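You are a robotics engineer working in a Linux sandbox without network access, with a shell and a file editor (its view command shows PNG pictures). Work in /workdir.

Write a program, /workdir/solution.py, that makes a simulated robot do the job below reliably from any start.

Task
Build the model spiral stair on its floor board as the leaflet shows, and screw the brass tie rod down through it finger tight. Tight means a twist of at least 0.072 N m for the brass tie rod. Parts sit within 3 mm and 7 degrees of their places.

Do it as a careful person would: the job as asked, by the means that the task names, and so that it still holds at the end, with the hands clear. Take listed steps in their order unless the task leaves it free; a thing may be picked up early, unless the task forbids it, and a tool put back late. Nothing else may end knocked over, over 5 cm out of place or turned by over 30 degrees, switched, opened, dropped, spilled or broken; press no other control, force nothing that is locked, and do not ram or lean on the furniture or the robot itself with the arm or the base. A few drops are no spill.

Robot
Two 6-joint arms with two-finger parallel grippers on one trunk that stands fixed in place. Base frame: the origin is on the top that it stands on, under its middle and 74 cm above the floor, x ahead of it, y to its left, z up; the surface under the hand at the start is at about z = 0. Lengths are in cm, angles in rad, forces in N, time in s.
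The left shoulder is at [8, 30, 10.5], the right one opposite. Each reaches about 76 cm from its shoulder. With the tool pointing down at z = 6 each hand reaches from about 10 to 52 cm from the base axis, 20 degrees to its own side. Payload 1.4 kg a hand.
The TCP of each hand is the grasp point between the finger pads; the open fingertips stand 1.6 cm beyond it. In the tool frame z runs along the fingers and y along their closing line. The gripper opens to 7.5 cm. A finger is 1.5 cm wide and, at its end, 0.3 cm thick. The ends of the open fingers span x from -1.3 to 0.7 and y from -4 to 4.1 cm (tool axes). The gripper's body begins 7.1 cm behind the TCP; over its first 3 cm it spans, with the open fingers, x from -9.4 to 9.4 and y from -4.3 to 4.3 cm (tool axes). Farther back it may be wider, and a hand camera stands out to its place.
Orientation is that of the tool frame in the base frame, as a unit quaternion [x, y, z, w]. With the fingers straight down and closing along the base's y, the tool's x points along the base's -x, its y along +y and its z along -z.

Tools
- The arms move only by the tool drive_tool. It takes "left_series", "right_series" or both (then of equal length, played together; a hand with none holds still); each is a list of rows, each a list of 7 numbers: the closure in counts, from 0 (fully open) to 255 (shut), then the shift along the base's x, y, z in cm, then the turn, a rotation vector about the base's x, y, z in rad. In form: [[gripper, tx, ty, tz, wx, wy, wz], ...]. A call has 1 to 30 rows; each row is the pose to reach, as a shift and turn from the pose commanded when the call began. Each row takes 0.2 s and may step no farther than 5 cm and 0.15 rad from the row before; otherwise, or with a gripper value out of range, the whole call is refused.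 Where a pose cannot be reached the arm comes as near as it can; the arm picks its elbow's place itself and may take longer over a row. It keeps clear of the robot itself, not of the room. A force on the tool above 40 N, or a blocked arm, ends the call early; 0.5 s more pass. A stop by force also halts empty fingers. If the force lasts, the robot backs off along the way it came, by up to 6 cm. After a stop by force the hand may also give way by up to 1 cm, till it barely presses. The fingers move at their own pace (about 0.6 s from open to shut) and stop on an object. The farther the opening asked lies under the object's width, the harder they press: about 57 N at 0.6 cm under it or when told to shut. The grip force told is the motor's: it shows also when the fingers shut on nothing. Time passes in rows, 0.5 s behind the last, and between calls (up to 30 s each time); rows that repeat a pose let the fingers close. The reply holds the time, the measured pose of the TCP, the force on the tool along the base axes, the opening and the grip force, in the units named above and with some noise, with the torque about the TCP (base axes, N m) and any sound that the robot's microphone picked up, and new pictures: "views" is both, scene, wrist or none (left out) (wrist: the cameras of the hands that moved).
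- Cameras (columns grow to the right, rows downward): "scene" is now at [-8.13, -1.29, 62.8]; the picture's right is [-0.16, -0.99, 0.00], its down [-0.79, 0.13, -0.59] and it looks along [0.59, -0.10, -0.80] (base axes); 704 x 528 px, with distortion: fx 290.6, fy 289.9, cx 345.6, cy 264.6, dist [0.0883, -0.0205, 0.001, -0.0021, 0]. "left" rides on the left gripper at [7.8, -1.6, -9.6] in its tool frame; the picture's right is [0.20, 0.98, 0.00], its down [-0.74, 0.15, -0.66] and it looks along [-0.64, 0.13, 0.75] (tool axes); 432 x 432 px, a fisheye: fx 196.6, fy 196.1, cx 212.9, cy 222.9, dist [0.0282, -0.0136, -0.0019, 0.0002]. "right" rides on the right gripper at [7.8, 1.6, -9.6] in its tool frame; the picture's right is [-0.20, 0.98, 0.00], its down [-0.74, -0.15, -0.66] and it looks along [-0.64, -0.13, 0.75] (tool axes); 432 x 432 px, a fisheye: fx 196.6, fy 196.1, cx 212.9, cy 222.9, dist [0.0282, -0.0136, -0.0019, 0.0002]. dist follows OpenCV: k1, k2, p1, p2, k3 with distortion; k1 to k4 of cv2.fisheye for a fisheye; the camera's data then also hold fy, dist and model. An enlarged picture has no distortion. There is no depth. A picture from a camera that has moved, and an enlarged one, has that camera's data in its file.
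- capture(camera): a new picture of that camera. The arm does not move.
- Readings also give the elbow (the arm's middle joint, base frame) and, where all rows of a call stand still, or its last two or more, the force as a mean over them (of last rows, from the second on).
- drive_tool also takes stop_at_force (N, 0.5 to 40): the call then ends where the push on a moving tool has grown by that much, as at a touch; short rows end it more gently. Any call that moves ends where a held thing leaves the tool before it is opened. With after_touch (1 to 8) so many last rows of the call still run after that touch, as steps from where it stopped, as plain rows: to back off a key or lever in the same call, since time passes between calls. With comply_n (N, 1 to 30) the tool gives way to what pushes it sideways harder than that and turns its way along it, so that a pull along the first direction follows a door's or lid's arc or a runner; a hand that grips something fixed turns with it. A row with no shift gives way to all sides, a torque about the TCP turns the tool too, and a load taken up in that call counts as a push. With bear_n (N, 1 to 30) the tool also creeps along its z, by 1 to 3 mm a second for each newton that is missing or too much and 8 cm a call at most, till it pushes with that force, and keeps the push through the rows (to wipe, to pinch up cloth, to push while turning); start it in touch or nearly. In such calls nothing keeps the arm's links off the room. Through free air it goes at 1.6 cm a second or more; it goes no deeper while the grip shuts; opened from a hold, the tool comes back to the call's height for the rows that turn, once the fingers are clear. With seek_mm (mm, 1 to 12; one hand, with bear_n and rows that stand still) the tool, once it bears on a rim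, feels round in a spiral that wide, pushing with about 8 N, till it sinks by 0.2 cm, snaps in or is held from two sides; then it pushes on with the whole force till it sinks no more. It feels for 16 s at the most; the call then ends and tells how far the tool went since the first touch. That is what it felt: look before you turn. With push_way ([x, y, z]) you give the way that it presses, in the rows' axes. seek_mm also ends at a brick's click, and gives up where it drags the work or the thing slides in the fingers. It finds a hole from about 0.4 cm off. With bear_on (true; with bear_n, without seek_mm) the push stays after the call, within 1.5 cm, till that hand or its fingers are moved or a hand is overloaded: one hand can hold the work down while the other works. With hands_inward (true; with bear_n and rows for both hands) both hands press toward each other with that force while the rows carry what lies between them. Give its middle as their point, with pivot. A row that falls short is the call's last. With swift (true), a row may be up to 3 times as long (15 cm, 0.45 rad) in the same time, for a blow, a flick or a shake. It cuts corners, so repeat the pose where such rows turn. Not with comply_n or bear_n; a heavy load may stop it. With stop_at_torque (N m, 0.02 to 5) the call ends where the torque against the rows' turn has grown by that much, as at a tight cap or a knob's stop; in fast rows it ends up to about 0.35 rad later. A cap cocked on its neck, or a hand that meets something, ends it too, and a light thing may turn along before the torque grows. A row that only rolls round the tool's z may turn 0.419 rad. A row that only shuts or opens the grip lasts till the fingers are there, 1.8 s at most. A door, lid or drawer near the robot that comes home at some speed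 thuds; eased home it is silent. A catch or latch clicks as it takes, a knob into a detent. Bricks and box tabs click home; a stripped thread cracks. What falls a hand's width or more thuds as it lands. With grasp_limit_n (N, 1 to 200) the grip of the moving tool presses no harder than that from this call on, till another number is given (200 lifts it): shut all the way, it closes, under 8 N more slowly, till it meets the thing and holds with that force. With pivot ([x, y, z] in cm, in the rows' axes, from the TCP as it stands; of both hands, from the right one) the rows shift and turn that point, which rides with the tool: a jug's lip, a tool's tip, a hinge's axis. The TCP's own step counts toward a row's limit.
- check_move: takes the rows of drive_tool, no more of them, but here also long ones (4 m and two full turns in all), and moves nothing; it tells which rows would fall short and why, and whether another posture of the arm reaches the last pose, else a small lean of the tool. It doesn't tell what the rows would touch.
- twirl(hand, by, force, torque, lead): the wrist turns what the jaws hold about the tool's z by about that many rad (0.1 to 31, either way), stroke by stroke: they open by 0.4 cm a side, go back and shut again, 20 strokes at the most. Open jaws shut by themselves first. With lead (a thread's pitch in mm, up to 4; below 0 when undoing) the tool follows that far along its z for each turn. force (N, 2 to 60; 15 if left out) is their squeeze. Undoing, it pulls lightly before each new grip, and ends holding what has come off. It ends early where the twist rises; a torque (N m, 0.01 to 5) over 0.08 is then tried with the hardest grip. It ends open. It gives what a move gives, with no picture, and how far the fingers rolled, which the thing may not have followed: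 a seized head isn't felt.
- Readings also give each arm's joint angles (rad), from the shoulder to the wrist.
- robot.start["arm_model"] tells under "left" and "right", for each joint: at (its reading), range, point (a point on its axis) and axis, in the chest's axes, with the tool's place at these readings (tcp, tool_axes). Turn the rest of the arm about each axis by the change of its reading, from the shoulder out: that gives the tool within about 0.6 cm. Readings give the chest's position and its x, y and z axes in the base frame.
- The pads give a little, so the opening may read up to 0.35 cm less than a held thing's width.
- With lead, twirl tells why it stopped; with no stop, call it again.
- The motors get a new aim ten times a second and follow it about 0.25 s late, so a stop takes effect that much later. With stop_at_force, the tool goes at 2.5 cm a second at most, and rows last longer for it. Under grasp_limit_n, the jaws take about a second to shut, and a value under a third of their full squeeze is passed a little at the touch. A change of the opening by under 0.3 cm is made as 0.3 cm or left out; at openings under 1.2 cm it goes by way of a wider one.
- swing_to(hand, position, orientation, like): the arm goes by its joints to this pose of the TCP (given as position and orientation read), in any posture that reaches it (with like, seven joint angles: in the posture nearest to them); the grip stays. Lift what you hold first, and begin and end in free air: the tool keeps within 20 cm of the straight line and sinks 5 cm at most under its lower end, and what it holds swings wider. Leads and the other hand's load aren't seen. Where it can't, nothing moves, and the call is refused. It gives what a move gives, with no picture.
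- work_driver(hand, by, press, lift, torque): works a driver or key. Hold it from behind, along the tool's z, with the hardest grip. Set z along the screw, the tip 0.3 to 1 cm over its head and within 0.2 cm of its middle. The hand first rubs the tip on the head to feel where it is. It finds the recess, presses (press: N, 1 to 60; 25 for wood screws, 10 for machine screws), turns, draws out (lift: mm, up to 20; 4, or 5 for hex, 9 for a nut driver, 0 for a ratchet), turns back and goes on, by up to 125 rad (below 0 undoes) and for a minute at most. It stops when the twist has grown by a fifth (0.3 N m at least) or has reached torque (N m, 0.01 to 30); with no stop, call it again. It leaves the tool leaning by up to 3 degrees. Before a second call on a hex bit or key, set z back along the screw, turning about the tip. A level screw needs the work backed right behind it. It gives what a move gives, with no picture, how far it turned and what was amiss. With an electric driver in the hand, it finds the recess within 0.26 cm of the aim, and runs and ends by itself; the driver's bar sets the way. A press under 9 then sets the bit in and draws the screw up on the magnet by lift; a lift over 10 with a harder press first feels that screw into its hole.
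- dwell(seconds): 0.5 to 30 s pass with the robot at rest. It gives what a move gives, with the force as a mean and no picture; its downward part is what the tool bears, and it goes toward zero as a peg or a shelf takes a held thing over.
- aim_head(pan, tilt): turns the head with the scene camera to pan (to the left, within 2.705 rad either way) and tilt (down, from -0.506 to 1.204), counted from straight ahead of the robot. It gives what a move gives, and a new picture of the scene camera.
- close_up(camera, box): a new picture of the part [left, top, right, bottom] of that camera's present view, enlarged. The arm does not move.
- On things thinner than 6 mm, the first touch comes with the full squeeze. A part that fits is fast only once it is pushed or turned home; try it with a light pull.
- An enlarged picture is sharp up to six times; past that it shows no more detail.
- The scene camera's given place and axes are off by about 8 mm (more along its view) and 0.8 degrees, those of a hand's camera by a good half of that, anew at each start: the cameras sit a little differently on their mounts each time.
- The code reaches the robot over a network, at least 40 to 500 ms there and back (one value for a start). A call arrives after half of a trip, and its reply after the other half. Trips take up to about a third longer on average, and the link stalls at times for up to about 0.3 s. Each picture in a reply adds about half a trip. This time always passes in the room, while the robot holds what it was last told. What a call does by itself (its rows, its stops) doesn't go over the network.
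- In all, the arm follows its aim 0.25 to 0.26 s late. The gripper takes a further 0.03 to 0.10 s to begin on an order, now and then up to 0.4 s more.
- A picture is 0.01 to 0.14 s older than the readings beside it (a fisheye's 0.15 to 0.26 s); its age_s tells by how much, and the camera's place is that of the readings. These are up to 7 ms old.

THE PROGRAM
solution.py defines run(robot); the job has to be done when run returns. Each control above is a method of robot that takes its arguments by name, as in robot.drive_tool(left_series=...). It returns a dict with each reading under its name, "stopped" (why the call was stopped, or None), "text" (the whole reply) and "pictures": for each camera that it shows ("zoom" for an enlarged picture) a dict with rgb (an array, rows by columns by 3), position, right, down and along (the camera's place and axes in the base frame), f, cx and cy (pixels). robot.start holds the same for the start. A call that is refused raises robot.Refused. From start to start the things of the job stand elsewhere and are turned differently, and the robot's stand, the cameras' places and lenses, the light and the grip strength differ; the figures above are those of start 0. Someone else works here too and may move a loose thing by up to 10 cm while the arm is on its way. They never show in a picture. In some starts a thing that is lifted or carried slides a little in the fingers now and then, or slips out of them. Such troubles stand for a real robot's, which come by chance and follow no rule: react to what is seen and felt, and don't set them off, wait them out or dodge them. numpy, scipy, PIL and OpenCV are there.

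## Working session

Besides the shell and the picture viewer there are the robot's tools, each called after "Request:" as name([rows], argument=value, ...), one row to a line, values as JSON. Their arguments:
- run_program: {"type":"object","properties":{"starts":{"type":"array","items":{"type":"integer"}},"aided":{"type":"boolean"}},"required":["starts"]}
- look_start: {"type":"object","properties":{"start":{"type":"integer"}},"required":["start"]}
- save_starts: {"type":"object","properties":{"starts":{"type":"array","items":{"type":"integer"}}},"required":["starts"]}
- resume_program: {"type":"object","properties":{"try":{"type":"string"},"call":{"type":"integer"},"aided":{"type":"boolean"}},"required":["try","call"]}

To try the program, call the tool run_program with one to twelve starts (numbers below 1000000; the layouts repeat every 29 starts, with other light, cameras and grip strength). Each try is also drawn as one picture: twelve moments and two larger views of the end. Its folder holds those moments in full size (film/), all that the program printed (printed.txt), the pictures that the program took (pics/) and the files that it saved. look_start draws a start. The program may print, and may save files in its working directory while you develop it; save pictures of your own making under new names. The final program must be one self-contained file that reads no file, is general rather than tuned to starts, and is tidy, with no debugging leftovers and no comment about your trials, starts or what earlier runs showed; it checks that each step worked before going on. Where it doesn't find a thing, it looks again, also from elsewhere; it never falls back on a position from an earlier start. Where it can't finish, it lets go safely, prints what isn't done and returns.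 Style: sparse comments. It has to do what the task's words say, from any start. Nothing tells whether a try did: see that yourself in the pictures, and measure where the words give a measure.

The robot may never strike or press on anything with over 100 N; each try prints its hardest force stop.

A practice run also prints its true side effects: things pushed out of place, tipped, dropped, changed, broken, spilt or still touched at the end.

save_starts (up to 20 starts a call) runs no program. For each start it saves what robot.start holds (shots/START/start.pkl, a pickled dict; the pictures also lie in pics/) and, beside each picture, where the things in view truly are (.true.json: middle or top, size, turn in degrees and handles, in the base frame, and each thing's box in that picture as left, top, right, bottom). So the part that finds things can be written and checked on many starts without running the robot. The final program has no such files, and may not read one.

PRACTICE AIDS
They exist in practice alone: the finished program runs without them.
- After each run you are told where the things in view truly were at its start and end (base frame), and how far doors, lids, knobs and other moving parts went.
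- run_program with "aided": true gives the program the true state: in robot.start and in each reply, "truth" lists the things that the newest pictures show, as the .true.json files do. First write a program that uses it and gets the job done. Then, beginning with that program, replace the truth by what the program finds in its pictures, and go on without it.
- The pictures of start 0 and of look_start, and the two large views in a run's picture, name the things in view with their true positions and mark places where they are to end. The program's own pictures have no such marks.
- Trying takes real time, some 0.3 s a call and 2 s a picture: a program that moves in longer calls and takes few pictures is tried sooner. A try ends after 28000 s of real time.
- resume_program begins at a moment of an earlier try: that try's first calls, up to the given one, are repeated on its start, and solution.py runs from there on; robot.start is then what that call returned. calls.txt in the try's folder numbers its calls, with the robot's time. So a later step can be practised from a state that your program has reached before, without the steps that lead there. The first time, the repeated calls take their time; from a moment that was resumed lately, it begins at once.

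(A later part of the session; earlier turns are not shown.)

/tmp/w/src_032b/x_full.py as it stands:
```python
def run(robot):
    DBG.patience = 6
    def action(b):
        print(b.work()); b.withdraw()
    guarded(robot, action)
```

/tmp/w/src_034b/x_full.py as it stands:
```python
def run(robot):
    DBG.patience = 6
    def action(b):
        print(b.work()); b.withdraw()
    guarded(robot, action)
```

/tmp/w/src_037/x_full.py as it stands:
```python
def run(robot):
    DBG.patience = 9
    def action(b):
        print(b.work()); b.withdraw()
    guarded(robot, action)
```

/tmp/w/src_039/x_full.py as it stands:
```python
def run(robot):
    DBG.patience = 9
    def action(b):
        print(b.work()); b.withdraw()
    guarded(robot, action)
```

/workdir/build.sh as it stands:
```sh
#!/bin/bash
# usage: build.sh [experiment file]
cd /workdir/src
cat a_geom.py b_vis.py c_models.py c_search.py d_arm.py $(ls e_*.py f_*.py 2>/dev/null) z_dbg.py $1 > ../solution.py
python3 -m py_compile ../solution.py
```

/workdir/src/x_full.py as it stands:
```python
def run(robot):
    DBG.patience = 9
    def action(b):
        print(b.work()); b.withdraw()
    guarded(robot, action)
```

```bash
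cd /workdir && grep -v "pulse\|settle\|STROKE\|sight knob\|watch" runs/040_start27/log.txt | cut -c1-200 | head -60; ls runs/040_start27/*lying*
```

```text
[2 482s] rod plan 8.342 right tilt 0.9 yaw 40.0
[2 482s] route right 2 [[25.0, -7.0, 29.0], [21.0, 15.0, 21.0]]
[5 486s]    detect rod in its stand 0.778 [ 24.88  18.21  -0.35 178.97  -0.57   0.71] 0.788 170
[5 486s]    detect rod in its stand 0.713 [ 25.58  18.77  -0.05 116.36  -1.37  -0.06] 0.678 145
[5 486s]    detect rod in its stand 0.683 [ 21.62  15.87  -0.02 -47.92  -0.24   0.73] 0.421 89
[5 486s]    detect rod in its stand 0.55 [ 24.64  18.04   0.11 179.12  -0.28   0.92] 0.827 187
[5 486s] rack [-1.78 -1.46  5.21  0.39  1.05  0.  ]
[7 486s] rod [  3.87   0.77 -10.35   0.06  -0.25   2.58] 0.9
[11 495s] gripped rod 1.48 16.8
[15 498s] rod held [-0.02  0.25  0.04 -2.19  0.09 -1.71] 0.923 1.48
[15 498s] route right 2 [[28.0, -43.0, 31.0], [22.0, -54.0, 25.0]]
[19 507s] lay rod -26.619 800 [ 40.33 -28.03   0.45] [-0.73 -0.66  0.17]
[19 507s] route right 2 [[26.0, -46.0, 21.0], [28.0, -39.0, 12.0]]
[24 520s] route right 1 [[22.0, -54.0, 25.0]]
[28 526s]    detect floor board 0.846 [31.39 -9.44  0.02  8.35 -0.11  0.05] 0.848 2772
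[28 526s] floor board [31.39 -9.44  0.02  8.35 -0.11  0.05] 1.694
[29 526s] stack level 9 [ 1.01 -0.07 -0.   -0.06  0.03 -0.45] 0.95 495
[30 526s] rod in column [-0.01 -0.01  3.77  0.   -0.   -0.01] 0.347 20
[36 526s]    lying rod 0.368 [ 20.96 -53.11   0.15] [0.48 0.87 0.04]
[36 526s]    lying rod 0.22 [ 23.88 -18.94   0.15] [-0.12  0.99  0.04]
[36 526s]    lying rod 0.428 [29.3  30.67  0.15] [-0.4  -0.92  0.04]
[36 526s]    lying rod 0.827 [ 40.57 -27.88   0.15] [-0.72 -0.69  0.04]
[37 526s]    lying rod fit [ 40.84 -28.3   -0.18] [-0.73 -0.68  0.05] 0.92 347
[37 526s] parts []
[39 526s]    detect floor board 0.851 [31.41 -9.43 -0.01  8.46  0.01  0.  ] 0.849 2751
[39 526s] floor board [31.41 -9.43 -0.01  8.46  0.01  0.  ] 1.7
[40 526s] stack level 9 [ 1.01 -0.18 -0.   -0.06  0.04 -0.53] 0.949 485
[41 526s] rod in column [-0.01 -0.02  3.77  0.   -0.   -0.01] 0.395 23
[47 526s]    lying rod 0.364 [ 20.61 -52.87   0.15] [0.51 0.86 0.04]
[47 526s]    lying rod 0.22 [ 23.89 -18.93   0.15] [-0.12  0.99  0.04]
[47 526s]    lying rod 0.428 [29.36 30.68  0.15] [-0.41 -0.91  0.04]
[47 526s]    lying rod 0.83 [ 40.79 -28.1    0.15] [-0.74 -0.67  0.04]
[48 526s]    lying rod fit [ 40.89 -28.37  -0.26] [-0.74 -0.68  0.06] 0.904 340
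[48 526s] parts []
[48 526s] rod plan 7.647 right tilt 1.2 yaw 0.0
[48 526s] route right 1 [[27.0, -41.0, 6.0]]
[52 537s] lying [ 4.46  2.28  2.31  1.36  1.71 -0.57] 0.92 [ 28.81 -39.26   0.48]
[60 550s] gripped rod 1.46 16.7
[64 553s] rod held [ 2.1  -2.09 -0.87 -0.98  0.29 -0.34] 0.981 1.46
[64 553s] threading [80. 80.]
[65 553s] route right 2 [[28.0, -25.0, 34.0], [31.0, -10.0, 37.0]]
[71 565s] rod held [-0.22 -0.14 -0.38  1.64 -0.11  0.3 ] 0.92 1.46
[74 565s] sight rod [-0.31  0.05  1.27 72.96  0.83  0.06] mouth [ 0.   -0.   18.09] knob [0.13 0.13 1.12] 0.937 0.95 innov [-3.16 -0.28 -2.02  0.55 -0.03  0.16] F [2.1 0.2 1.9]
[75 565s] STATE over
[78 565s] sight rod [-0.31  0.06  1.28 73.06  0.83  0.14] mouth [-0.   -0.   18.09] knob [0.13 0.14 1.11] 0.938 0.957 innov [ 0.04  0.1   0.06 -0.08 -0.   -0.06] F [2.1 0.2 1.9]
[79 565s]    second sight [-0.1   0.46  1.06] 0.984 False 1
[79 565s]    tip [-0.22  0.45  1.14] miss 0.566
[86 573s] sight rod [-0.43 -0.56  0.99 70.5   2.03  0.97] mouth [ 0.    0.   18.09] knob [0.21 0.1  1.18] 0.926 0.972 innov [ 0.54 -1.24  0.43  0.02 -0.14 -0.46] F [ 0.4 -0.4 -0.2]
[87 573s]    second sight [-0.12 -0.13  0.92] 0.976 False 2
[87 573s]    tip [-0.19 -0.13  1.01] miss 0.105
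[94 580s] sight rod [-0.36 -0.46  0.34 71.32  0.53  1.07] mouth [ 0.    0.   18.09] knob [0.21 0.06 1.19] 0.942 0.969 innov [-0.53  0.46 -0.05  0.26 -0.33 -0.01] F [-0.3  0.5 -0.7]
[95 580s]    second sight [-0.09 -0.08  0.27] 0.993 False 1
[95 580s]    tip [-0.16 -0.08  0.36] miss 0.082
[96 583s]       lower 0.5 [ 0.   16.56  0.    0.    0.    0.  ] got [ 1.64 31.52  0.8   0.54 -0.1   0.16]
[99 583s] sight rod [-0.13 -0.4  -0.57 71.24  2.3   1.89] mouth [ 0.01 -0.01 18.08] knob [0.19 0.07 1.19] 0.939 0.953 innov [ 0.32 -0.37  0.52 -0.54 -0.09  0.07] F [ 1.6 -0.4 -0.3]
[106 590s] thread 17.461 17.477 lean [ 0.15 -0.08 -0.   -0.1  -0.07  0.  ] steer [0. 0. 0. 0. 0. 0.] slip [-0.01  0.01  0.02] 0.93 F [-1.9 -0.5 -1.8]
[110 593s] thread 15.961 15.891 lean [ 0.36 -0.12 -0.   -0.08  0.05  0.  ] steer [-0.1   0.06  0.    0.    0.    0.  ] slip [-0.01 -0.    0.01] 0.928 F [ 0.6 -0.6  0.8]
[114 596s] thread 13.391 13.32 lean [-0.11 -0.05 -0.   -0.03 -0.31 -0.  ] steer [-0.36  0.14  0.    0.    0.    0.  ] slip [0.01 0.01 0.01] 0.903 F [ 0.6 -0.1  0.1]
[118 600s] thread 10.82 10.834 lean [-0.17 -0.11 -0.   -0.04 -0.36  0.  ] steer [-0.28  0.18  0.    0.01  0.15  0.  ] slip [ 0.01 -0.    0.01] 0.904 F [ 1.  -1.2  0.1]
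[122 603s] thread 8.32 8.442 lean [-0.07  0.56 -0.   -0.65 -0.43  0.  ] steer [-0.16  0.26  0.    0.03  0.33  0.  ] slip [0.03 0.02 0.01] 0.904 F [0.  0.4 0.4]
runs/040_start27/d0037_lying.jpg
runs/040_start27/d0048_lying.jpg
runs/040_start27/d0052_lying.jpg
```

```bash
cd /workdir && ./build.sh x_full.py && python3 dev/undef.py solution.py | grep -v "unused local"; cp -r src /tmp/w/src_041; nproc; uptime
```

```text
unused globals ['Resumed', 'load_state', 'os', 'run', 'standing_grasps']
unused methods []
2
 22:41:53 up  4:00,  0 users,  load average: 0.11, 0.04, 0.01
```

Request:
run_program(starts=[23,26,100,101,102,103,104,105,106,107,108,109])

```text
start 23: the program ran to its end; ended at 1085 s after 727 calls; force stops 0; side effects: none; picture: runs/041_start23/film.png
truly, at the start (base frame, cm): stair floor board middle [32.8, -7.5, 3.2], turned -90.0 degrees; stair tread middle [8.5, 13.6, 3.3], turned 160.0 degrees; stair tread middle [17.3, -19.7, 3.3], turned 18.0 degrees; stair tread middle [26.3, 8.7, 3.3], turned -40.0 degrees; stair tread middle [24.3, -29.8, 3.3], turned -2.0 degrees; stair tread middle [44.1, 9.5, 3.3], turned 160.0 degrees; stair tread middle [29.7, -23.4, 3.3], turned 22.0 degrees; stair tread middle [47.4, -4.2, 3.3], turned -104.0 degrees; stair tread middle [47.2, -13.9, 3.3], turned 90.0 degrees; stair tread middle [13.8, -7.0, 3.3], turned -116.0 degrees; stair landing middle [47.2, -39.0, 3.4], turned -123.0 degrees; brass tie rod middle [25.4, 19.1, 9.6], turned 90.0 degrees; fire log pack middle [35.0, 35.0, 0.9], turned -82.0 degrees; brick panel pack middle [24.5, 35.0, 0.8], turned -10.0 degrees; brown card box right lid wing middle [32.5, 45.9, 0.2], turned to 0.0 degrees (shut 90.0, open 0.0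); brown card box right back ear middle [23.8, 44.8, 0.2], turned to 0.0 degrees (shut 90.0, open 0.0)
truly, at the end (base frame, cm): stair floor board middle [32.7, -7.5, 3.2], turned -90.0 degrees; stair tread middle [30.1, -7.5, 8.0], turned -180.0 degrees; stair tread middle [32.7, -10.1, 12.5], turned -90.0 degrees; stair tread middle [31.4, -9.7, 11.0], turned -120.0 degrees; stair tread middle [34.9, -8.8, 15.5], turned -30.0 degrees; stair tread middle [30.4, -6.2, 6.5], turned 150.0 degrees; stair tread middle [35.3, -7.5, 17.0], turned -1.0 degrees; stair tread middle [34.0, -9.7, 14.0], turned -60.0 degrees; stair tread middle [34.9, -6.2, 18.5], turned 30.0 degrees; stair tread middle [30.4, -8.8, 9.5], turned -150.0 degrees; stair landing middle [32.4, -4.3, 20.0], turned 59.0 degrees; brass tie rod middle [32.7, -7.5, 11.3], turned 109.0 degrees; brown card box back wall middle [23.8, 55.0, 0.2], turned to -0.0 degrees (shut 90.0, open 0.0); brown card box right back ear middle [23.8, 44.8, 0.2], turned to 0.0 degrees (shut 90.0, open 0.0); brown card box middle [14.8, 55.0, 0.2], turned -90.0 degrees; brown card box lid middle [32.3, 55.0, 0.2], turned to -0.0 degrees (shut 90.0, open 0.0)
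truly, parts that move: brown card box right lid wing turns from 90 (shut) to 0 (open) degrees: 0 at the start, 0 to 0 on the way, 0 at the end; brown card box right back ear turns from 90 (shut) to 0 (open) degrees: 0 at the start, 0 to 0 on the way, 0 at the end; brown card box back wall turns from 90 (shut) to 0 (open) degrees: -0 at the start, -0 to -0 on the way, -0 at the end; brown card box lid turns from 90 (shut) to 0 (open) degrees: -0 at the start, -0 to -0 on the way, -0 at the end; brown card box right side turns from 90 (shut) to 0 (open) degrees: -0 at the start, -0 to -0 on the way, -0 at the end; brown card box right front ear turns from 90 (shut) to 0 (open) degrees: -0 at the start, -0 to -0 on the way, -0 at the end
None
real 2483 cpu 94 stack 10 tight True []

start 26: the program ran to its end; ended at 1125 s after 715 calls; force stops 0; side effects: none; picture: runs/041_start26/film.png
truly, at the start (base frame, cm): stair floor board middle [32.5, 22.2, 3.2], turned -88.0 degrees; stair tread middle [47.8, 48.1, 3.3], turned 130.0 degrees; stair tread middle [11.8, 13.4, 3.3], turned 157.0 degrees; stair tread middle [24.4, 35.1, 3.3], turned 173.0 degrees; stair tread middle [15.6, 37.1, 3.3], turned 99.0 degrees; stair tread middle [47.4, 19.6, 3.3], turned -141.0 degrees; stair tread middle [36.5, 40.9, 3.3], turned -55.0 degrees; stair tread middle [13.4, 48.1, 3.3], turned -34.0 degrees; stair tread middle [23.5, 5.6, 3.3], turned -53.0 degrees; stair tread middle [15.3, 56.8, 3.3], turned -156.0 degrees; stair landing middle [40.9, 4.9, 3.4], turned 3.0 degrees; brass tie rod middle [25.4, 49.1, 9.6], turned 90.0 degrees; red doll t-shirt middle [35.8, -27.8, 2.0], its own corners (two of the hem, then the upper outer ends)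 [[31.4, -25.7, 0.1], [34.6, -26.1, 0.2], [29.6, -24.8, 0.3], [38.9, -33.2, 0.1]], the middle of its top edge [36.6, -20.9, 0.2], 28% lying open; brick panel pack middle [24.5, 65.0, 0.8], turned -10.0 degrees; brown card box right side middle [14.8, 74.8, 0.2], turned to -0.0 degrees (shut 90.0, open 0.0); brown card box right back ear middle [23.8, 74.8, 0.2], turned to 0.0 degrees (shut 90.0, open 0.0)
truly, at the end (base frame, cm): stair floor board middle [32.5, 22.3, 3.2], turned -88.0 degrees; stair tread middle [34.8, 23.6, 18.5], turned 29.0 degrees; stair tread middle [30.3, 20.9, 9.5], turned -148.0 degrees; stair tread middle [31.3, 20.0, 11.0], turned -118.0 degrees; stair tread middle [35.2, 22.3, 17.0], turned 0.0 degrees; stair tread middle [29.9, 22.2, 8.0], turned -178.0 degrees; stair tread middle [32.6, 19.7, 12.5], turned -89.0 degrees; stair tread middle [33.9, 20.1, 14.0], turned -59.0 degrees; stair tread middle [34.8, 21.0, 15.5], turned -30.0 degrees; stair tread middle [30.2, 23.5, 6.5], turned 152.0 degrees; stair landing middle [32.3, 25.5, 20.0], turned 59.0 degrees; brass tie rod middle [32.5, 22.3, 11.3], turned 45.0 degrees; brick panel pack middle [24.5, 65.0, 0.8], turned -10.0 degrees; folded red doll t-shirt middle [34.5, -63.0, 3.0], turned -89.0 degrees; folded red doll t-shirt middle [35.3, -62.7, 1.0], turned -91.0 degrees; fire log pack middle [35.0, 65.0, 0.9], turned -82.0 degrees
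truly, parts that move: brown card box right side turns from 90 (shut) to 0 (open) degrees: -0 at the start, -0 to -0 on the way, -0 at the end; brown card box right back ear turns from 90 (shut) to 0 (open) degrees: 0 at the start, 0 to 0 on the way, 0 at the end; brown card box right lid wing turns from 90 (shut) to 0 (open) degrees: 0 at the start, 0 to 0 on the way, 0 at the end; brown card box right front ear turns from 90 (shut) to 0 (open) degrees: -0 at the start, -0 to -0 on the way, -0 at the end
None
real 2440 cpu 120 stack 10 tight True []

start 100: the program ran to its end; ended at 1309 s after 738 calls; force stops 0; side effects: none; picture: runs/041_start100/film.png
truly, at the start (base frame, cm): stair floor board middle [27.5, -9.0, 3.2], turned 1.0 degrees; stair tread middle [10.2, -3.0, 3.3], turned -144.0 degrees; stair tread middle [16.6, 4.8, 3.3], turned -171.0 degrees; stair tread middle [47.2, -6.1, 3.3], turned -83.0 degrees; stair tread middle [27.4, -25.6, 3.3], turned 142.0 degrees; stair tread middle [36.6, 7.7, 3.3], turned -76.0 degrees; stair tread middle [27.6, -35.6, 3.3], turned 135.0 degrees; stair tread middle [38.2, 24.2, 3.3], turned 125.0 degrees; stair tread middle [37.6, -26.6, 3.3], turned -45.0 degrees; stair tread middle [12.3, 15.5, 3.3], turned 114.0 degrees; stair landing middle [44.2, -17.2, 3.4], turned -90.0 degrees; brass tie rod middle [25.4, 19.1, 9.6], turned 90.0 degrees; fire log pack middle [35.0, 35.0, 0.9], turned -82.0 degrees; brick panel pack middle [24.5, 35.0, 0.8], turned -10.0 degrees; brown card box right lid wing middle [32.5, 45.9, 0.2], turned to 0.0 degrees (shut 90.0, open 0.0); brown card box right back ear middle [23.8, 44.8, 0.2], turned to 0.0 degrees (shut 90.0, open 0.0)
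truly, at the end (base frame, cm): stair floor board middle [27.5, -9.0, 3.2], turned 0.0 degrees; stair tread middle [28.8, -11.3, 9.5], turned -60.0 degrees; stair tread middle [27.5, -11.7, 8.0], turned -90.0 degrees; stair tread middle [29.8, -10.4, 11.0], turned -30.0 degrees; stair tread middle [26.2, -6.8, 18.5], turned 121.0 degrees; stair tread middle [30.1, -9.1, 12.5], turned 0.0 degrees; stair tread middle [26.2, -11.3, 6.5], turned -120.0 degrees; stair tread middle [27.5, -6.5, 17.0], turned 89.0 degrees; stair tread middle [29.8, -7.8, 14.0], turned 30.0 degrees; stair tread middle [28.8, -6.8, 15.5], turned 60.0 degrees; stair landing middle [24.3, -9.5, 20.0], turned 152.0 degrees; brass tie rod middle [27.5, -9.0, 11.3], turned -45.0 degrees; brown card box back wall middle [23.8, 55.0, 0.2], turned to -0.0 degrees (shut 90.0, open 0.0); brown card box middle [14.8, 55.0, 0.2], turned -90.0 degrees; brown card box right back ear middle [23.8, 44.8, 0.2], turned to 0.0 degrees (shut 90.0, open 0.0); brown card box lid middle [32.3, 55.0, 0.2], turned to -0.0 degrees (shut 90.0, open 0.0)
truly, parts that move: brown card box right lid wing turns from 90 (shut) to 0 (open) degrees: 0 at the start, 0 to 0 on the way, 0 at the end; brown card box right back ear turns from 90 (shut) to 0 (open) degrees: 0 at the start, 0 to 0 on the way, 0 at the end; brown card box back wall turns from 90 (shut) to 0 (open) degrees: -0 at the start, -0 to -0 on the way, -0 at the end; brown card box lid turns from 90 (shut) to 0 (open) degrees: -0 at the start, -0 to -0 on the way, -0 at the end
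None
real 2623 cpu 113 stack 10 tight True []

start 101: the program ran to its end; ended at 1093 s after 634 calls; force stops 0; side effects: none; picture: runs/041_start101/film.png
truly, at the start (base frame, cm): stair floor board middle [32.6, -6.0, 3.2], turned -93.0 degrees; stair tread middle [31.3, 26.6, 3.3], turned -148.0 degrees; stair tread middle [29.7, -30.2, 3.3], turned -87.0 degrees; stair tread middle [26.0, 11.8, 3.3], turned 1.0 degrees; stair tread middle [10.6, 0.3, 3.3], turned 138.0 degrees; stair tread middle [15.7, -20.0, 3.3], turned -170.0 degrees; stair tread middle [37.9, -21.7, 3.3], turned 90.0 degrees; stair tread middle [35.0, 16.4, 3.3], turned 110.0 degrees; stair tread middle [29.0, -22.2, 3.3], turned 177.0 degrees; stair tread middle [6.7, 15.6, 3.3], turned -156.0 degrees; stair landing middle [48.1, -25.5, 3.4], turned -92.0 degrees; brass tie rod middle [25.4, 19.1, 9.6], turned 90.0 degrees; fire log pack middle [35.0, 35.0, 0.9], turned -82.0 degrees; brick panel pack middle [24.5, 35.0, 0.8], turned -10.0 degrees; brown card box right lid wing middle [32.5, 45.9, 0.2], turned to 0.0 degrees (shut 90.0, open 0.0); brown card box right back ear middle [23.8, 44.8, 0.2], turned to 0.0 degrees (shut 90.0, open 0.0)
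truly, at the end (base frame, cm): stair floor board middle [32.6, -5.9, 3.2], turned -93.0 degrees; stair tread middle [30.4, -4.5, 6.5], turned 147.0 degrees; stair tread middle [33.7, -8.2, 14.0], turned -65.0 degrees; stair tread middle [34.7, -7.4, 15.5], turned -36.0 degrees; stair tread middle [35.2, -6.1, 17.0], turned -6.0 degrees; stair tread middle [31.1, -8.0, 11.0], turned -124.0 degrees; stair tread middle [34.9, -4.8, 18.5], turned 24.0 degrees; stair tread middle [30.0, -5.7, 8.0], turned 177.0 degrees; stair tread middle [32.4, -8.5, 12.5], turned -95.0 degrees; stair tread middle [30.2, -7.0, 9.5], turned -154.0 degrees; stair landing middle [32.6, -2.7, 20.0], turned 54.0 degrees; brass tie rod middle [32.6, -5.9, 11.3], turned 50.0 degrees; brown card box back wall middle [23.8, 55.0, 0.2], turned to -0.0 degrees (shut 90.0, open 0.0); brown card box right back ear middle [23.8, 44.8, 0.2], turned to 0.0 degrees (shut 90.0, open 0.0); brown card box middle [14.8, 55.0, 0.2], turned -90.0 degrees; brown card box lid middle [32.3, 55.0, 0.2], turned to -0.0 degrees (shut 90.0, open 0.0)
truly, parts that move: brown card box right lid wing turns from 90 (shut) to 0 (open) degrees: 0 at the start, 0 to 0 on the way, 0 at the end; brown card box right back ear turns from 90 (shut) to 0 (open) degrees: 0 at the start, 0 to 0 on the way, 0 at the end; brown card box back wall turns from 90 (shut) to 0 (open) degrees: -0 at the start, -0 to -0 on the way, -0 at the end; brown card box lid turns from 90 (shut) to 0 (open) degrees: -0 at the start, -0 to -0 on the way, -0 at the end; brown card box right front ear turns from 90 (shut) to 0 (open) degrees: -0 at the start, -0 to -0 on the way, -0 at the end; brown card box right side turns from 90 (shut) to 0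 (open) degrees: -0 at the start, -0 to -0 on the way, -0 at the end
None
real 2384 cpu 111 stack 10 tight True []

start 102: the program ran to its end; ended at 1436 s after 821 calls; force stops 0; side effects: none; picture: runs/041_start102/film.png
truly, at the start (base frame, cm): stair floor board middle [29.7, 13.8, 3.2], turned -97.0 degrees; stair tread middle [43.6, 27.8, 3.3], turned -82.0 degrees; stair tread middle [10.8, -0.4, 3.3], turned -99.0 degrees; stair tread middle [34.3, 29.2, 3.3], turned -41.0 degrees; stair tread middle [44.1, 9.7, 3.3], turned -100.0 degrees; stair tread middle [5.4, 17.1, 3.3], turned -176.0 degrees; stair tread middle [32.7, -5.8, 3.3], turned 86.0 degrees; stair tread middle [32.3, -16.9, 3.3], turned 176.0 degrees; stair tread middle [25.0, 29.6, 3.3], turned -54.0 degrees; stair landing middle [50.0, -6.0, 3.4], turned -102.0 degrees; brass tie rod middle [25.4, 39.1, 9.6], turned 90.0 degrees; red doll t-shirt middle [35.8, -37.8, 2.0], its own corners (two of the hem, then the upper outer ends) [[31.4, -35.7, 0.1], [34.6, -36.1, 0.2], [29.6, -34.8, 0.3], [38.9, -43.2, 0.1]], the middle of its top edge [36.6, -30.9, 0.2], 28% lying open; leaflet middle [62.4, 14.0, 13.3], turned -90.0 degrees; fire log pack middle [35.0, 55.0, 0.9], turned -82.0 degrees; brick panel pack middle [24.5, 55.0, 0.8], turned -10.0 degrees; brown card box right lid wing middle [32.5, 65.9, 0.2], turned to 0.0 degrees (shut 90.0, open 0.0)
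truly, at the end (base frame, cm): stair floor board middle [29.6, 13.8, 3.2], turned -97.0 degrees; stair tread middle [30.6, 11.4, 14.0], turned -68.0 degrees; stair tread middle [31.7, 12.2, 15.5], turned -38.0 degrees; stair tread middle [29.3, 11.3, 12.5], turned -97.0 degrees; stair tread middle [27.3, 12.8, 9.5], turned -157.0 degrees; stair tread middle [32.1, 14.8, 18.5], turned 21.0 degrees; stair tread middle [27.1, 14.1, 8.0], turned 173.0 degrees; stair tread middle [32.2, 13.4, 17.0], turned -9.0 degrees; stair tread middle [28.1, 11.7, 11.0], turned -127.0 degrees; stair tread middle [27.6, 15.3, 6.5], turned 143.0 degrees; stair landing middle [29.8, 17.1, 20.0], turned 51.0 degrees; brass tie rod middle [29.6, 13.8, 11.3], turned 15.0 degrees; brick panel pack middle [24.5, 55.0, 0.8], turned -10.0 degrees; brown card box right back ear middle [23.8, 64.8, 0.2], turned to 0.0 degrees (shut 90.0, open 0.0); fire log pack middle [35.0, 55.0, 0.9], turned -82.0 degrees; brown card box right side middle [14.8, 64.8, 0.2], turned to -0.0 degrees (shut 90.0, open 0.0)
truly, parts that move: brown card box right lid wing turns from 90 (shut) to 0 (open) degrees: 0 at the start, 0 to 0 on the way, 0 at the end; brown card box right back ear turns from 90 (shut) to 0 (open) degrees: 0 at the start, 0 to 0 on the way, 0 at the end; brown card box right side turns from 90 (shut) to 0 (open) degrees: -0 at the start, -0 to -0 on the way, -0 at the end; brown card box right front ear turns from 90 (shut) to 0 (open) degrees: -0 at the start, -0 to -0 on the way, -0 at the end
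None
real 2885 cpu 248 stack 10 tight True ['the arm fell short']

start 103: the program ran to its end; ended at 1168 s after 677 calls; force stops 0; side effects: none; picture: runs/041_start103/film.png
truly, at the start (base frame, cm): stair floor board middle [31.4, 33.4, 3.2], turned -85.0 degrees; stair tread middle [14.6, 23.1, 3.3], turned 20.0 degrees; stair tread middle [35.0, 4.5, 3.3], turned 134.0 degrees; stair tread middle [9.7, 52.4, 3.3], turned 169.0 degrees; stair tread middle [32.7, 13.3, 3.3], turned -18.0 degrees; stair tread middle [20.9, 50.8, 3.3], turned -74.0 degrees; stair tread middle [12.0, 14.7, 3.3], turned -177.0 degrees; stair tread middle [27.4, 50.0, 3.3], turned -87.0 degrees; stair tread middle [44.8, 26.9, 3.3], turned 92.0 degrees; stair tread middle [41.8, 49.0, 3.3], turned 55.0 degrees; stair landing middle [22.6, 6.3, 3.4], turned 71.0 degrees; brass tie rod middle [25.4, 59.1, 9.6], turned 90.0 degrees; red doll t-shirt middle [35.8, -17.8, 2.0], its own corners (two of the hem, then the upper outer ends) [[31.4, -15.7, 0.1], [34.6, -16.1, 0.2], [29.6, -14.8, 0.3], [38.9, -23.2, 0.1]], the middle of its top edge [36.6, -10.9, 0.2], 28% lying open; leaflet middle [62.4, 34.0, 13.3], turned -90.0 degrees; folded red doll t-shirt middle [34.5, -53.0, 3.0], turned -89.0 degrees; folded red doll t-shirt middle [35.3, -52.7, 1.0], turned -91.0 degrees
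truly, at the end (base frame, cm): stair floor board middle [31.5, 33.4, 3.2], turned -86.0 degrees; stair tread middle [34.1, 33.5, 17.0], turned 2.0 degrees; stair tread middle [30.3, 31.1, 11.0], turned -117.0 degrees; stair tread middle [29.3, 32.0, 9.5], turned -147.0 degrees; stair tread middle [33.7, 34.8, 18.5], turned 31.0 degrees; stair tread middle [33.8, 32.2, 15.5], turned -28.0 degrees; stair tread middle [28.9, 33.2, 8.0], turned -176.0 degrees; stair tread middle [31.6, 30.9, 12.5], turned -87.0 degrees; stair tread middle [29.1, 34.5, 6.5], turned 154.0 degrees; stair tread middle [32.9, 31.3, 14.0], turned -58.0 degrees; stair landing middle [31.1, 36.6, 20.0], turned 61.0 degrees; brass tie rod middle [31.5, 33.4, 11.3], turned 29.0 degrees; folded red doll t-shirt middle [34.5, -53.0, 3.0], turned -89.0 degrees; folded red doll t-shirt middle [35.3, -52.7, 1.0], turned -91.0 degrees; brick panel pack middle [24.5, 75.0, 0.8], turned -10.0 degrees; fire log pack middle [35.0, 75.0, 0.9], turned -82.0 degrees
truly, parts that move: brown card box right side turns from 90 (shut) to 0 (open) degrees: -0 at the start, -0 to -0 on the way, -0 at the end; brown card box right lid wing turns from 90 (shut) to 0 (open) degrees: 0 at the start, 0 to 0 on the way, 0 at the end
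None
real 2515 cpu 121 stack 10 tight True []

start 104: the program ran to its end; ended at 1255 s after 874 calls; force stops 0; side effects: none; picture: runs/041_start104/film.png
truly, at the start (base frame, cm): stair floor board middle [32.5, -8.0, 3.2], turned -90.0 degrees; stair tread middle [13.8, 16.0, 3.3], turned -156.0 degrees; stair tread middle [47.2, -21.4, 3.3], turned 116.0 degrees; stair tread middle [46.9, -5.7, 3.3], turned -163.0 degrees; stair tread middle [16.9, -17.7, 3.3], turned 123.0 degrees; stair tread middle [32.0, 12.4, 3.3], turned 124.0 degrees; stair tread middle [8.0, -1.1, 3.3], turned 99.0 degrees; stair tread middle [43.2, 15.2, 3.3], turned -133.0 degrees; stair tread middle [38.3, -22.8, 3.3], turned -72.0 degrees; stair tread middle [41.4, 25.7, 3.3], turned 23.0 degrees; stair landing middle [36.5, -38.8, 3.4], turned -127.0 degrees; brass tie rod middle [25.4, 19.1, 9.6], turned 90.0 degrees; fire log pack middle [35.0, 35.0, 0.9], turned -82.0 degrees; brick panel pack middle [24.5, 35.0, 0.8], turned -10.0 degrees; brown card box right lid wing middle [32.5, 45.9, 0.2], turned to 0.0 degrees (shut 90.0, open 0.0); brown card box right back ear middle [23.8, 44.8, 0.2], turned to 0.0 degrees (shut 90.0, open 0.0)
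truly, at the end (base frame, cm): stair floor board middle [30.5, -0.9, 3.2], turned -88.0 degrees; stair tread middle [28.2, 0.3, 6.5], turned 152.0 degrees; stair tread middle [29.2, -3.2, 11.0], turned -119.0 degrees; stair tread middle [30.5, -3.6, 12.5], turned -89.0 degrees; stair tread middle [28.2, -2.3, 9.5], turned -149.0 degrees; stair tread middle [27.9, -1.0, 8.0], turned -179.0 degrees; stair tread middle [32.7, 0.4, 18.5], turned 31.0 degrees; stair tread middle [31.8, -3.2, 14.0], turned -59.0 degrees; stair tread middle [32.7, -2.2, 15.5], turned -29.0 degrees; stair tread middle [33.1, -1.0, 17.0], turned 0.0 degrees; stair landing middle [29.9, 2.2, 20.0], turned 63.0 degrees; brass tie rod middle [30.5, -0.9, 11.3], turned 108.0 degrees; brown card box back wall middle [23.8, 55.0, 0.2], turned to -0.0 degrees (shut 90.0, open 0.0); brown card box middle [14.8, 55.0, 0.2], turned -90.0 degrees; brown card box right back ear middle [23.8, 44.8, 0.2], turned to 0.0 degrees (shut 90.0, open 0.0); brown card box lid middle [32.3, 55.0, 0.2], turned to -0.0 degrees (shut 90.0, open 0.0)
truly, parts that move: brown card box right lid wing turns from 90 (shut) to 0 (open) degrees: 0 at the start, 0 to 0 on the way, 0 at the end; brown card box right back ear turns from 90 (shut) to 0 (open) degrees: 0 at the start, 0 to 0 on the way, 0 at the end; brown card box back wall turns from 90 (shut) to 0 (open) degrees: -0 at the start, -0 to -0 on the way, -0 at the end; brown card box lid turns from 90 (shut) to 0 (open) degrees: -0 at the start, -0 to -0 on the way, -0 at the end; brown card box left back ear turns from 90 (shut) to 0 (open) degrees: 0 at the start, 0 to 0 on the way, 0 at the end; brown card box right side turns from 90 (shut) to 0 (open) degrees: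 -0 at the start, -0 to -0 on the way, -0 at the end
None
real 2677 cpu 135 stack 10 tight True ['the board has been moved', 'stopped in row 10 (right hand): the held thing lef']

start 105: the program ran to its end; ended at 756 s after 522 calls; force stops 0; side effects: none; picture: runs/041_start105/film.png
truly, at the start (base frame, cm): stair floor board middle [29.8, 16.9, 3.2], turned -83.0 degrees; stair tread middle [9.6, 42.3, 3.3], turned -10.0 degrees; stair tread middle [27.3, -1.5, 3.3], turned 150.0 degrees; stair tread middle [43.6, 58.0, 3.3], turned 122.0 degrees; stair tread middle [11.8, 7.9, 3.3], turned -151.0 degrees; stair tread middle [35.5, 41.7, 3.3], turned 169.0 degrees; stair tread middle [14.1, 21.3, 3.3], turned 70.0 degrees; stair tread middle [34.4, 34.2, 3.3], turned 150.0 degrees; stair tread middle [46.4, 18.1, 3.3], turned 71.0 degrees; stair tread middle [25.0, 35.9, 3.3], turned 40.0 degrees; stair landing middle [37.5, -3.9, 3.4], turned -68.0 degrees; brass tie rod middle [25.4, 49.1, 9.6], turned 90.0 degrees; red doll t-shirt middle [35.8, -27.8, 2.0], its own corners (two of the hem, then the upper outer ends) [[31.4, -25.7, 0.1], [34.6, -26.1, 0.2], [29.6, -24.8, 0.3], [38.9, -33.2, 0.1]], the middle of its top edge [36.6, -20.9, 0.2], 28% lying open; leaflet middle [62.7, 32.1, 13.3], turned -91.0 degrees; folded red doll t-shirt middle [35.3, -62.7, 1.0], turned -91.0 degrees; folded red doll t-shirt middle [34.5, -63.0, 3.0], turned -89.0 degrees
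truly, at the end (base frame, cm): stair floor board middle [29.8, 16.9, 3.2], turned -83.0 degrees; stair tread middle [30.0, 14.4, 12.4], turned -83.0 degrees; stair tread middle [27.7, 15.4, 9.5], turned -143.0 degrees; stair tread middle [32.4, 17.3, 16.9], turned 7.0 degrees; stair tread middle [31.3, 14.9, 13.9], turned -53.0 degrees; stair tread middle [31.9, 18.6, 18.4], turned 37.0 degrees; stair tread middle [27.2, 16.6, 8.0], turned -173.0 degrees; stair tread middle [28.7, 14.6, 10.9], turned -113.0 degrees; stair tread middle [27.4, 17.9, 6.5], turned 157.0 degrees; stair tread middle [32.2, 16.0, 15.4], turned -23.0 degrees; stair landing middle [29.1, 20.1, 20.0], turned 67.0 degrees; brass tie rod middle [25.4, 49.2, 9.6], turned 83.0 degrees; brick panel pack middle [24.5, 65.0, 0.8], turned -10.0 degrees; folded red doll t-shirt middle [34.5, -63.0, 3.0], turned -89.0 degrees; folded red doll t-shirt middle [35.3, -62.7, 1.0], turned -91.0 degrees; fire log pack middle [35.0, 65.0, 0.9], turned -82.0 degrees
truly, parts that move: brown card box right back ear turns from 90 (shut) to 0 (open) degrees: 0 at the start, 0 to 0 on the way, 0 at the end; brown card box right side turns from 90 (shut) to 0 (open) degrees: -0 at the start, -0 to -0 on the way, -0 at the end; brown card box right front ear turns from 90 (shut) to 0 (open) degrees: -0 at the start, -0 to -0 on the way, -0 at the end; brown card box right lid wing turns from 90 (shut) to 0 (open) degrees: 0 at the start, 0 to 0 on the way, 0 at the end
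ERR KeyboardInterrupt()
real 1169 cpu 99 stack 10 tight False ['stopped in row 6 (left hand): the held thing left ', 'the tie rod is out of reach', 'the tie rod is out of reach', 'the tie rod is out of reach', 'the tie rod is out of reach', 'the tie rod is out of reach', 'the tie rod is out of reach', 'the tie rod is out of reach', 'the tie rod is out of reach']

start 106: the program ran to its end; ended at 1041 s after 695 calls; force stops 0; side effects: none; picture: runs/041_start106/film.png
truly, at the start (base frame, cm): stair floor board middle [33.1, 40.9, 3.2], turned -88.0 degrees; stair tread middle [34.8, 71.8, 3.3], turned -28.0 degrees; stair tread middle [14.6, 50.7, 3.3], turned 158.0 degrees; stair tread middle [32.1, 56.9, 3.3], turned -157.0 degrees; stair tread middle [46.9, 52.6, 3.3], turned -106.0 degrees; stair tread middle [17.9, 71.9, 3.3], turned 19.0 degrees; stair tread middle [18.0, 14.7, 3.3], turned -102.0 degrees; stair tread middle [44.4, 70.4, 3.3], turned 54.0 degrees; stair tread middle [26.0, 20.1, 3.3], turned 17.0 degrees; stair tread middle [4.2, 49.5, 3.3], turned -106.0 degrees; stair landing middle [40.3, 21.9, 3.4], turned -133.0 degrees; brass tie rod middle [25.4, 69.1, 9.6], turned 90.0 degrees; folded red doll t-shirt middle [34.5, -43.0, 3.0], turned -89.0 degrees; folded red doll t-shirt middle [35.3, -42.7, 1.0], turned -91.0 degrees; red doll t-shirt middle [35.8, -7.8, 2.0], its own corners (two of the hem, then the upper outer ends) [[31.4, -5.7, 0.1], [34.6, -6.1, 0.2], [29.6, -4.8, 0.3], [38.9, -13.2, 0.1]], the middle of its top edge [36.6, -0.9, 0.2], 28% lying open; leaflet middle [62.4, 44.0, 13.3], turned -90.0 degrees
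truly, at the end (base frame, cm): stair floor board middle [33.1, 40.9, 3.2], turned -88.0 degrees; stair tread middle [33.1, 38.2, 12.5], turned -89.0 degrees; stair tread middle [30.9, 39.5, 9.5], turned -148.0 degrees; stair tread middle [30.4, 40.8, 8.0], turned -178.0 degrees; stair tread middle [30.8, 42.1, 6.5], turned 152.0 degrees; stair tread middle [34.4, 38.6, 14.0], turned -59.0 degrees; stair tread middle [35.3, 42.2, 18.5], turned 30.0 degrees; stair tread middle [35.3, 39.6, 15.5], turned -29.0 degrees; stair tread middle [35.7, 40.9, 17.0], turned 1.0 degrees; stair tread middle [31.8, 38.6, 11.0], turned -118.0 degrees; stair landing middle [32.7, 44.0, 20.0], turned 60.0 degrees; brass tie rod middle [33.1, 40.9, 11.3], turned 49.0 degrees; folded red doll t-shirt middle [34.5, -43.0, 3.0], turned -89.0 degrees; folded red doll t-shirt middle [35.3, -42.7, 1.0], turned -91.0 degrees; brick panel pack middle [24.5, 85.0, 0.8], turned -10.0 degrees; fire log pack middle [35.0, 85.0, 0.9], turned -82.0 degrees
truly, parts that move: brown card box right lid wing turns from 90 (shut) to 0 (open) degrees: 0 at the start, 0 to 0 on the way, 0 at the end; brown card box right front ear turns from 90 (shut) to 0 (open) degrees: -0 at the start, -0 to -0 on the way, -0 at the end; brown card box right back ear turns from 90 (shut) to 0 (open) degrees: 0 at the start, 0 to 0 on the way, 0 at the end; brown card box right side turns from 90 (shut) to 0 (open) degrees: -0 at the start, -0 to -0 on the way, -0 at the end
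None
real 2208 cpu 98 stack 10 tight True []

start 107: the program ran to its end; ended at 1100 s after 665 calls; force stops 0; side effects: none; picture: runs/041_start107/film.png
truly, at the start (base frame, cm): stair floor board middle [16.2, 5.0, 3.2], turned 91.0 degrees; stair tread middle [29.6, 28.4, 3.3], turned 105.0 degrees; stair tread middle [29.2, 20.6, 3.3], turned -8.0 degrees; stair tread middle [20.7, 21.8, 3.3], turned 77.0 degrees; stair tread middle [28.2, -9.2, 3.3], turned -165.0 degrees; stair tread middle [39.5, 29.1, 3.3], turned 63.0 degrees; stair tread middle [15.4, -13.1, 3.3], turned -18.0 degrees; stair tread middle [34.7, 0.7, 3.3], turned -171.0 degrees; stair tread middle [27.8, -21.0, 3.3], turned -85.0 degrees; stair tread middle [32.9, 38.2, 3.3], turned -88.0 degrees; stair landing middle [43.2, -23.5, 3.4], turned -179.0 degrees; brass tie rod middle [20.4, 34.1, 9.6], turned 90.0 degrees; red doll t-shirt middle [30.8, -42.8, 2.0], its own corners (two of the hem, then the upper outer ends) [[26.4, -40.7, 0.1], [29.6, -41.1, 0.2], [24.6, -39.8, 0.3], [33.9, -48.2, 0.1]], the middle of its top edge [31.6, -35.9, 0.2], 28% lying open; leaflet middle [56.1, 9.9, 13.3], turned -89.0 degrees; fire log pack middle [30.0, 50.0, 0.9], turned -82.0 degrees; brick panel pack middle [19.5, 50.0, 0.8], turned -10.0 degrees
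truly, at the end (base frame, cm): stair floor board middle [16.2, 5.0, 3.2], turned 91.0 degrees; stair tread middle [13.9, 6.3, 15.5], turned 149.0 degrees; stair tread middle [13.9, 3.7, 18.5], turned -151.0 degrees; stair tread middle [16.1, 7.6, 12.5], turned 90.0 degrees; stair tread middle [13.6, 5.0, 17.0], turned 179.0 degrees; stair tread middle [18.7, 5.0, 8.0], turned 1.0 degrees; stair tread middle [18.4, 6.3, 9.5], turned 31.0 degrees; stair tread middle [17.4, 7.2, 11.0], turned 61.0 degrees; stair tread middle [18.4, 3.7, 6.5], turned -29.0 degrees; stair tread middle [14.9, 7.2, 14.0], turned 120.0 degrees; stair landing middle [16.4, 1.8, 20.0], turned -122.0 degrees; brass tie rod middle [16.2, 5.0, 11.3], turned -45.0 degrees; brick panel pack middle [19.5, 50.0, 0.8], turned -10.0 degrees; fire log pack middle [30.0, 50.0, 0.9], turned -82.0 degrees; brown card box right lid wing middle [27.5, 60.9, 0.2], turned to 0.0 degrees (shut 90.0, open 0.0); red doll t-shirt middle [30.8, -42.8, 2.0], its own corners (two of the hem, then the upper outer ends) [[26.4, -40.7, 0.1], [29.6, -41.1, 0.2], [24.6, -39.8, 0.3], [33.9, -48.2, 0.1]], the middle of its top edge [31.6, -35.9, 0.2], 28% lying open
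truly, parts that move: brown card box right back ear turns from 90 (shut) to 0 (open) degrees: 0 at the start, 0 to 0 on the way, 0 at the end; brown card box right lid wing turns from 90 (shut) to 0 (open) degrees: 0 at the start, 0 to 0 on the way, 0 at the end; brown card box right side turns from 90 (shut) to 0 (open) degrees: -0 at the start, -0 to -0 on the way, -0 at the end
None
real 2323 cpu 95 stack 10 tight True []

start 108: the program ran to its end; ended at 1299 s after 843 calls; force stops 0; side effects: none; picture: runs/041_start108/film.png
truly, at the start (base frame, cm): stair floor board middle [31.0, -8.0, 3.2], turned -89.0 degrees; stair tread middle [17.5, -20.2, 3.3], turned 74.0 degrees; stair tread middle [20.6, -31.3, 3.3], turned 155.0 degrees; stair tread middle [45.4, 8.2, 3.3], turned -21.0 degrees; stair tread middle [46.0, -2.1, 3.3], turned 16.0 degrees; stair tread middle [14.5, -4.7, 3.3], turned -78.0 degrees; stair tread middle [32.9, -27.4, 3.3], turned 159.0 degrees; stair tread middle [10.6, 4.5, 3.3], turned 157.0 degrees; stair tread middle [33.9, 11.3, 3.3], turned 0.0 degrees; stair tread middle [20.9, 6.4, 3.3], turned 30.0 degrees; stair landing middle [45.6, -36.6, 3.4], turned -156.0 degrees; brass tie rod middle [25.4, 19.1, 9.6], turned 90.0 degrees; fire log pack middle [35.0, 35.0, 0.9], turned -82.0 degrees; brick panel pack middle [24.5, 35.0, 0.8], turned -10.0 degrees; brown card box right lid wing middle [32.5, 45.9, 0.2], turned to 0.0 degrees (shut 90.0, open 0.0); brown card box right back ear middle [23.8, 44.8, 0.2], turned to 0.0 degrees (shut 90.0, open 0.0)
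truly, at the end (base frame, cm): stair floor board middle [30.9, -8.0, 3.2], turned -89.0 degrees; stair tread middle [28.3, -8.1, 8.0], turned -179.0 degrees; stair tread middle [30.9, -10.6, 12.5], turned -89.0 degrees; stair tread middle [33.2, -9.3, 15.5], turned -29.0 degrees; stair tread middle [33.2, -6.7, 18.5], turned 30.0 degrees; stair tread middle [29.6, -10.3, 11.0], turned -119.0 degrees; stair tread middle [28.6, -6.8, 6.5], turned 151.0 degrees; stair tread middle [28.7, -9.4, 9.5], turned -149.0 degrees; stair tread middle [32.2, -10.3, 14.0], turned -59.0 degrees; stair tread middle [33.5, -8.0, 17.0], turned 0.0 degrees; stair landing middle [30.6, -4.8, 20.0], turned 61.0 degrees; brass tie rod middle [30.9, -8.0, 11.3], turned 89.0 degrees; brown card box back wall middle [23.8, 55.0, 0.2], turned to -0.0 degrees (shut 90.0, open 0.0); brown card box middle [14.8, 55.0, 0.2], turned -90.0 degrees; brown card box right back ear middle [23.8, 44.8, 0.2], turned to 0.0 degrees (shut 90.0, open 0.0); brown card box lid middle [32.3, 55.0, 0.2], turned to -0.0 degrees (shut 90.0, open 0.0)
truly, parts that move: brown card box right lid wing turns from 90 (shut) to 0 (open) degrees: 0 at the start, 0 to 0 on the way, 0 at the end; brown card box right back ear turns from 90 (shut) to 0 (open) degrees: 0 at the start, 0 to 0 on the way, 0 at the end; brown card box back wall turns from 90 (shut) to 0 (open) degrees: -0 at the start, -0 to -0 on the way, -0 at the end; brown card box lid turns from 90 (shut) to 0 (open) degrees: -0 at the start, -0 to -0 on the way, -0 at the end
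None
real 2590 cpu 149 stack 10 tight True []

start 109: the program ran to its end; ended at 1136 s after 672 calls; force stops 0; side effects: none; picture: runs/041_start109/film.png
truly, at the start (base frame, cm): stair floor board middle [31.6, 10.7, 3.2], turned 72.0 degrees; stair tread middle [21.3, 29.7, 3.3], turned 51.0 degrees; stair tread middle [10.2, 4.5, 3.3], turned -113.0 degrees; stair tread middle [36.8, -4.7, 3.3], turned -6.0 degrees; stair tread middle [22.5, -7.8, 3.3], turned 138.0 degrees; stair tread middle [44.5, 32.0, 3.3], turned 167.0 degrees; stair tread middle [11.7, 16.4, 3.3], turned -142.0 degrees; stair tread middle [46.6, 26.0, 3.3], turned 174.0 degrees; stair tread middle [37.7, -13.8, 3.3], turned 170.0 degrees; stair tread middle [23.8, 46.8, 3.3], turned 176.0 degrees; stair landing middle [47.2, -14.3, 3.4], turned 169.0 degrees; brass tie rod middle [25.4, 39.1, 9.6], turned 90.0 degrees; red doll t-shirt middle [35.8, -37.8, 2.0], its own corners (two of the hem, then the upper outer ends) [[31.4, -35.7, 0.1], [34.6, -36.1, 0.2], [29.6, -34.8, 0.3], [38.9, -43.2, 0.1]], the middle of its top edge [36.6, -30.9, 0.2], 28% lying open; leaflet middle [62.5, 14.2, 13.3], turned -89.0 degrees; fire log pack middle [35.0, 55.0, 0.9], turned -82.0 degrees; brick panel pack middle [24.5, 55.0, 0.8], turned -10.0 degrees
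truly, at the end (base frame, cm): stair floor board middle [31.6, 10.7, 3.2], turned 72.0 degrees; stair tread middle [33.5, 12.5, 11.0], turned 42.0 degrees; stair tread middle [34.1, 9.9, 8.0], turned -18.0 degrees; stair tread middle [34.1, 11.3, 9.5], turned 12.0 degrees; stair tread middle [32.4, 13.2, 12.5], turned 72.0 degrees; stair tread middle [29.2, 11.6, 17.0], turned 161.0 degrees; stair tread middle [33.4, 8.8, 6.5], turned -48.0 degrees; stair tread middle [29.9, 12.7, 15.5], turned 132.0 degrees; stair tread middle [29.1, 10.2, 18.5], turned -169.0 degrees; stair tread middle [31.1, 13.3, 14.0], turned 102.0 degrees; stair landing middle [30.9, 7.6, 20.0], turned -139.0 degrees; brass tie rod middle [31.6, 10.7, 11.3], turned -35.0 degrees; brick panel pack middle [24.5, 55.0, 0.8], turned -10.0 degrees; fire log pack middle [35.0, 55.0, 0.9], turned -82.0 degrees; brown card box right back ear middle [23.8, 64.8, 0.2], turned to 0.0 degrees (shut 90.0, open 0.0); brown card box right side middle [14.8, 64.8, 0.2], turned to -0.0 degrees (shut 90.0, open 0.0)
truly, parts that move: brown card box right back ear turns from 90 (shut) to 0 (open) degrees: 0 at the start, 0 to 0 on the way, 0 at the end; brown card box right side turns from 90 (shut) to 0 (open) degrees: -0 at the start, -0 to -0 on the way, -0 at the end; brown card box right front ear turns from 90 (shut) to 0 (open) degrees: -0 at the start, -0 to -0 on the way, -0 at the end; brown card box right lid wing turns from 90 (shut) to 0 (open) degrees: 0 at the start, 0 to 0 on the way, 0 at the end
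None
real 2264 cpu 112 stack 10 tight True []
```

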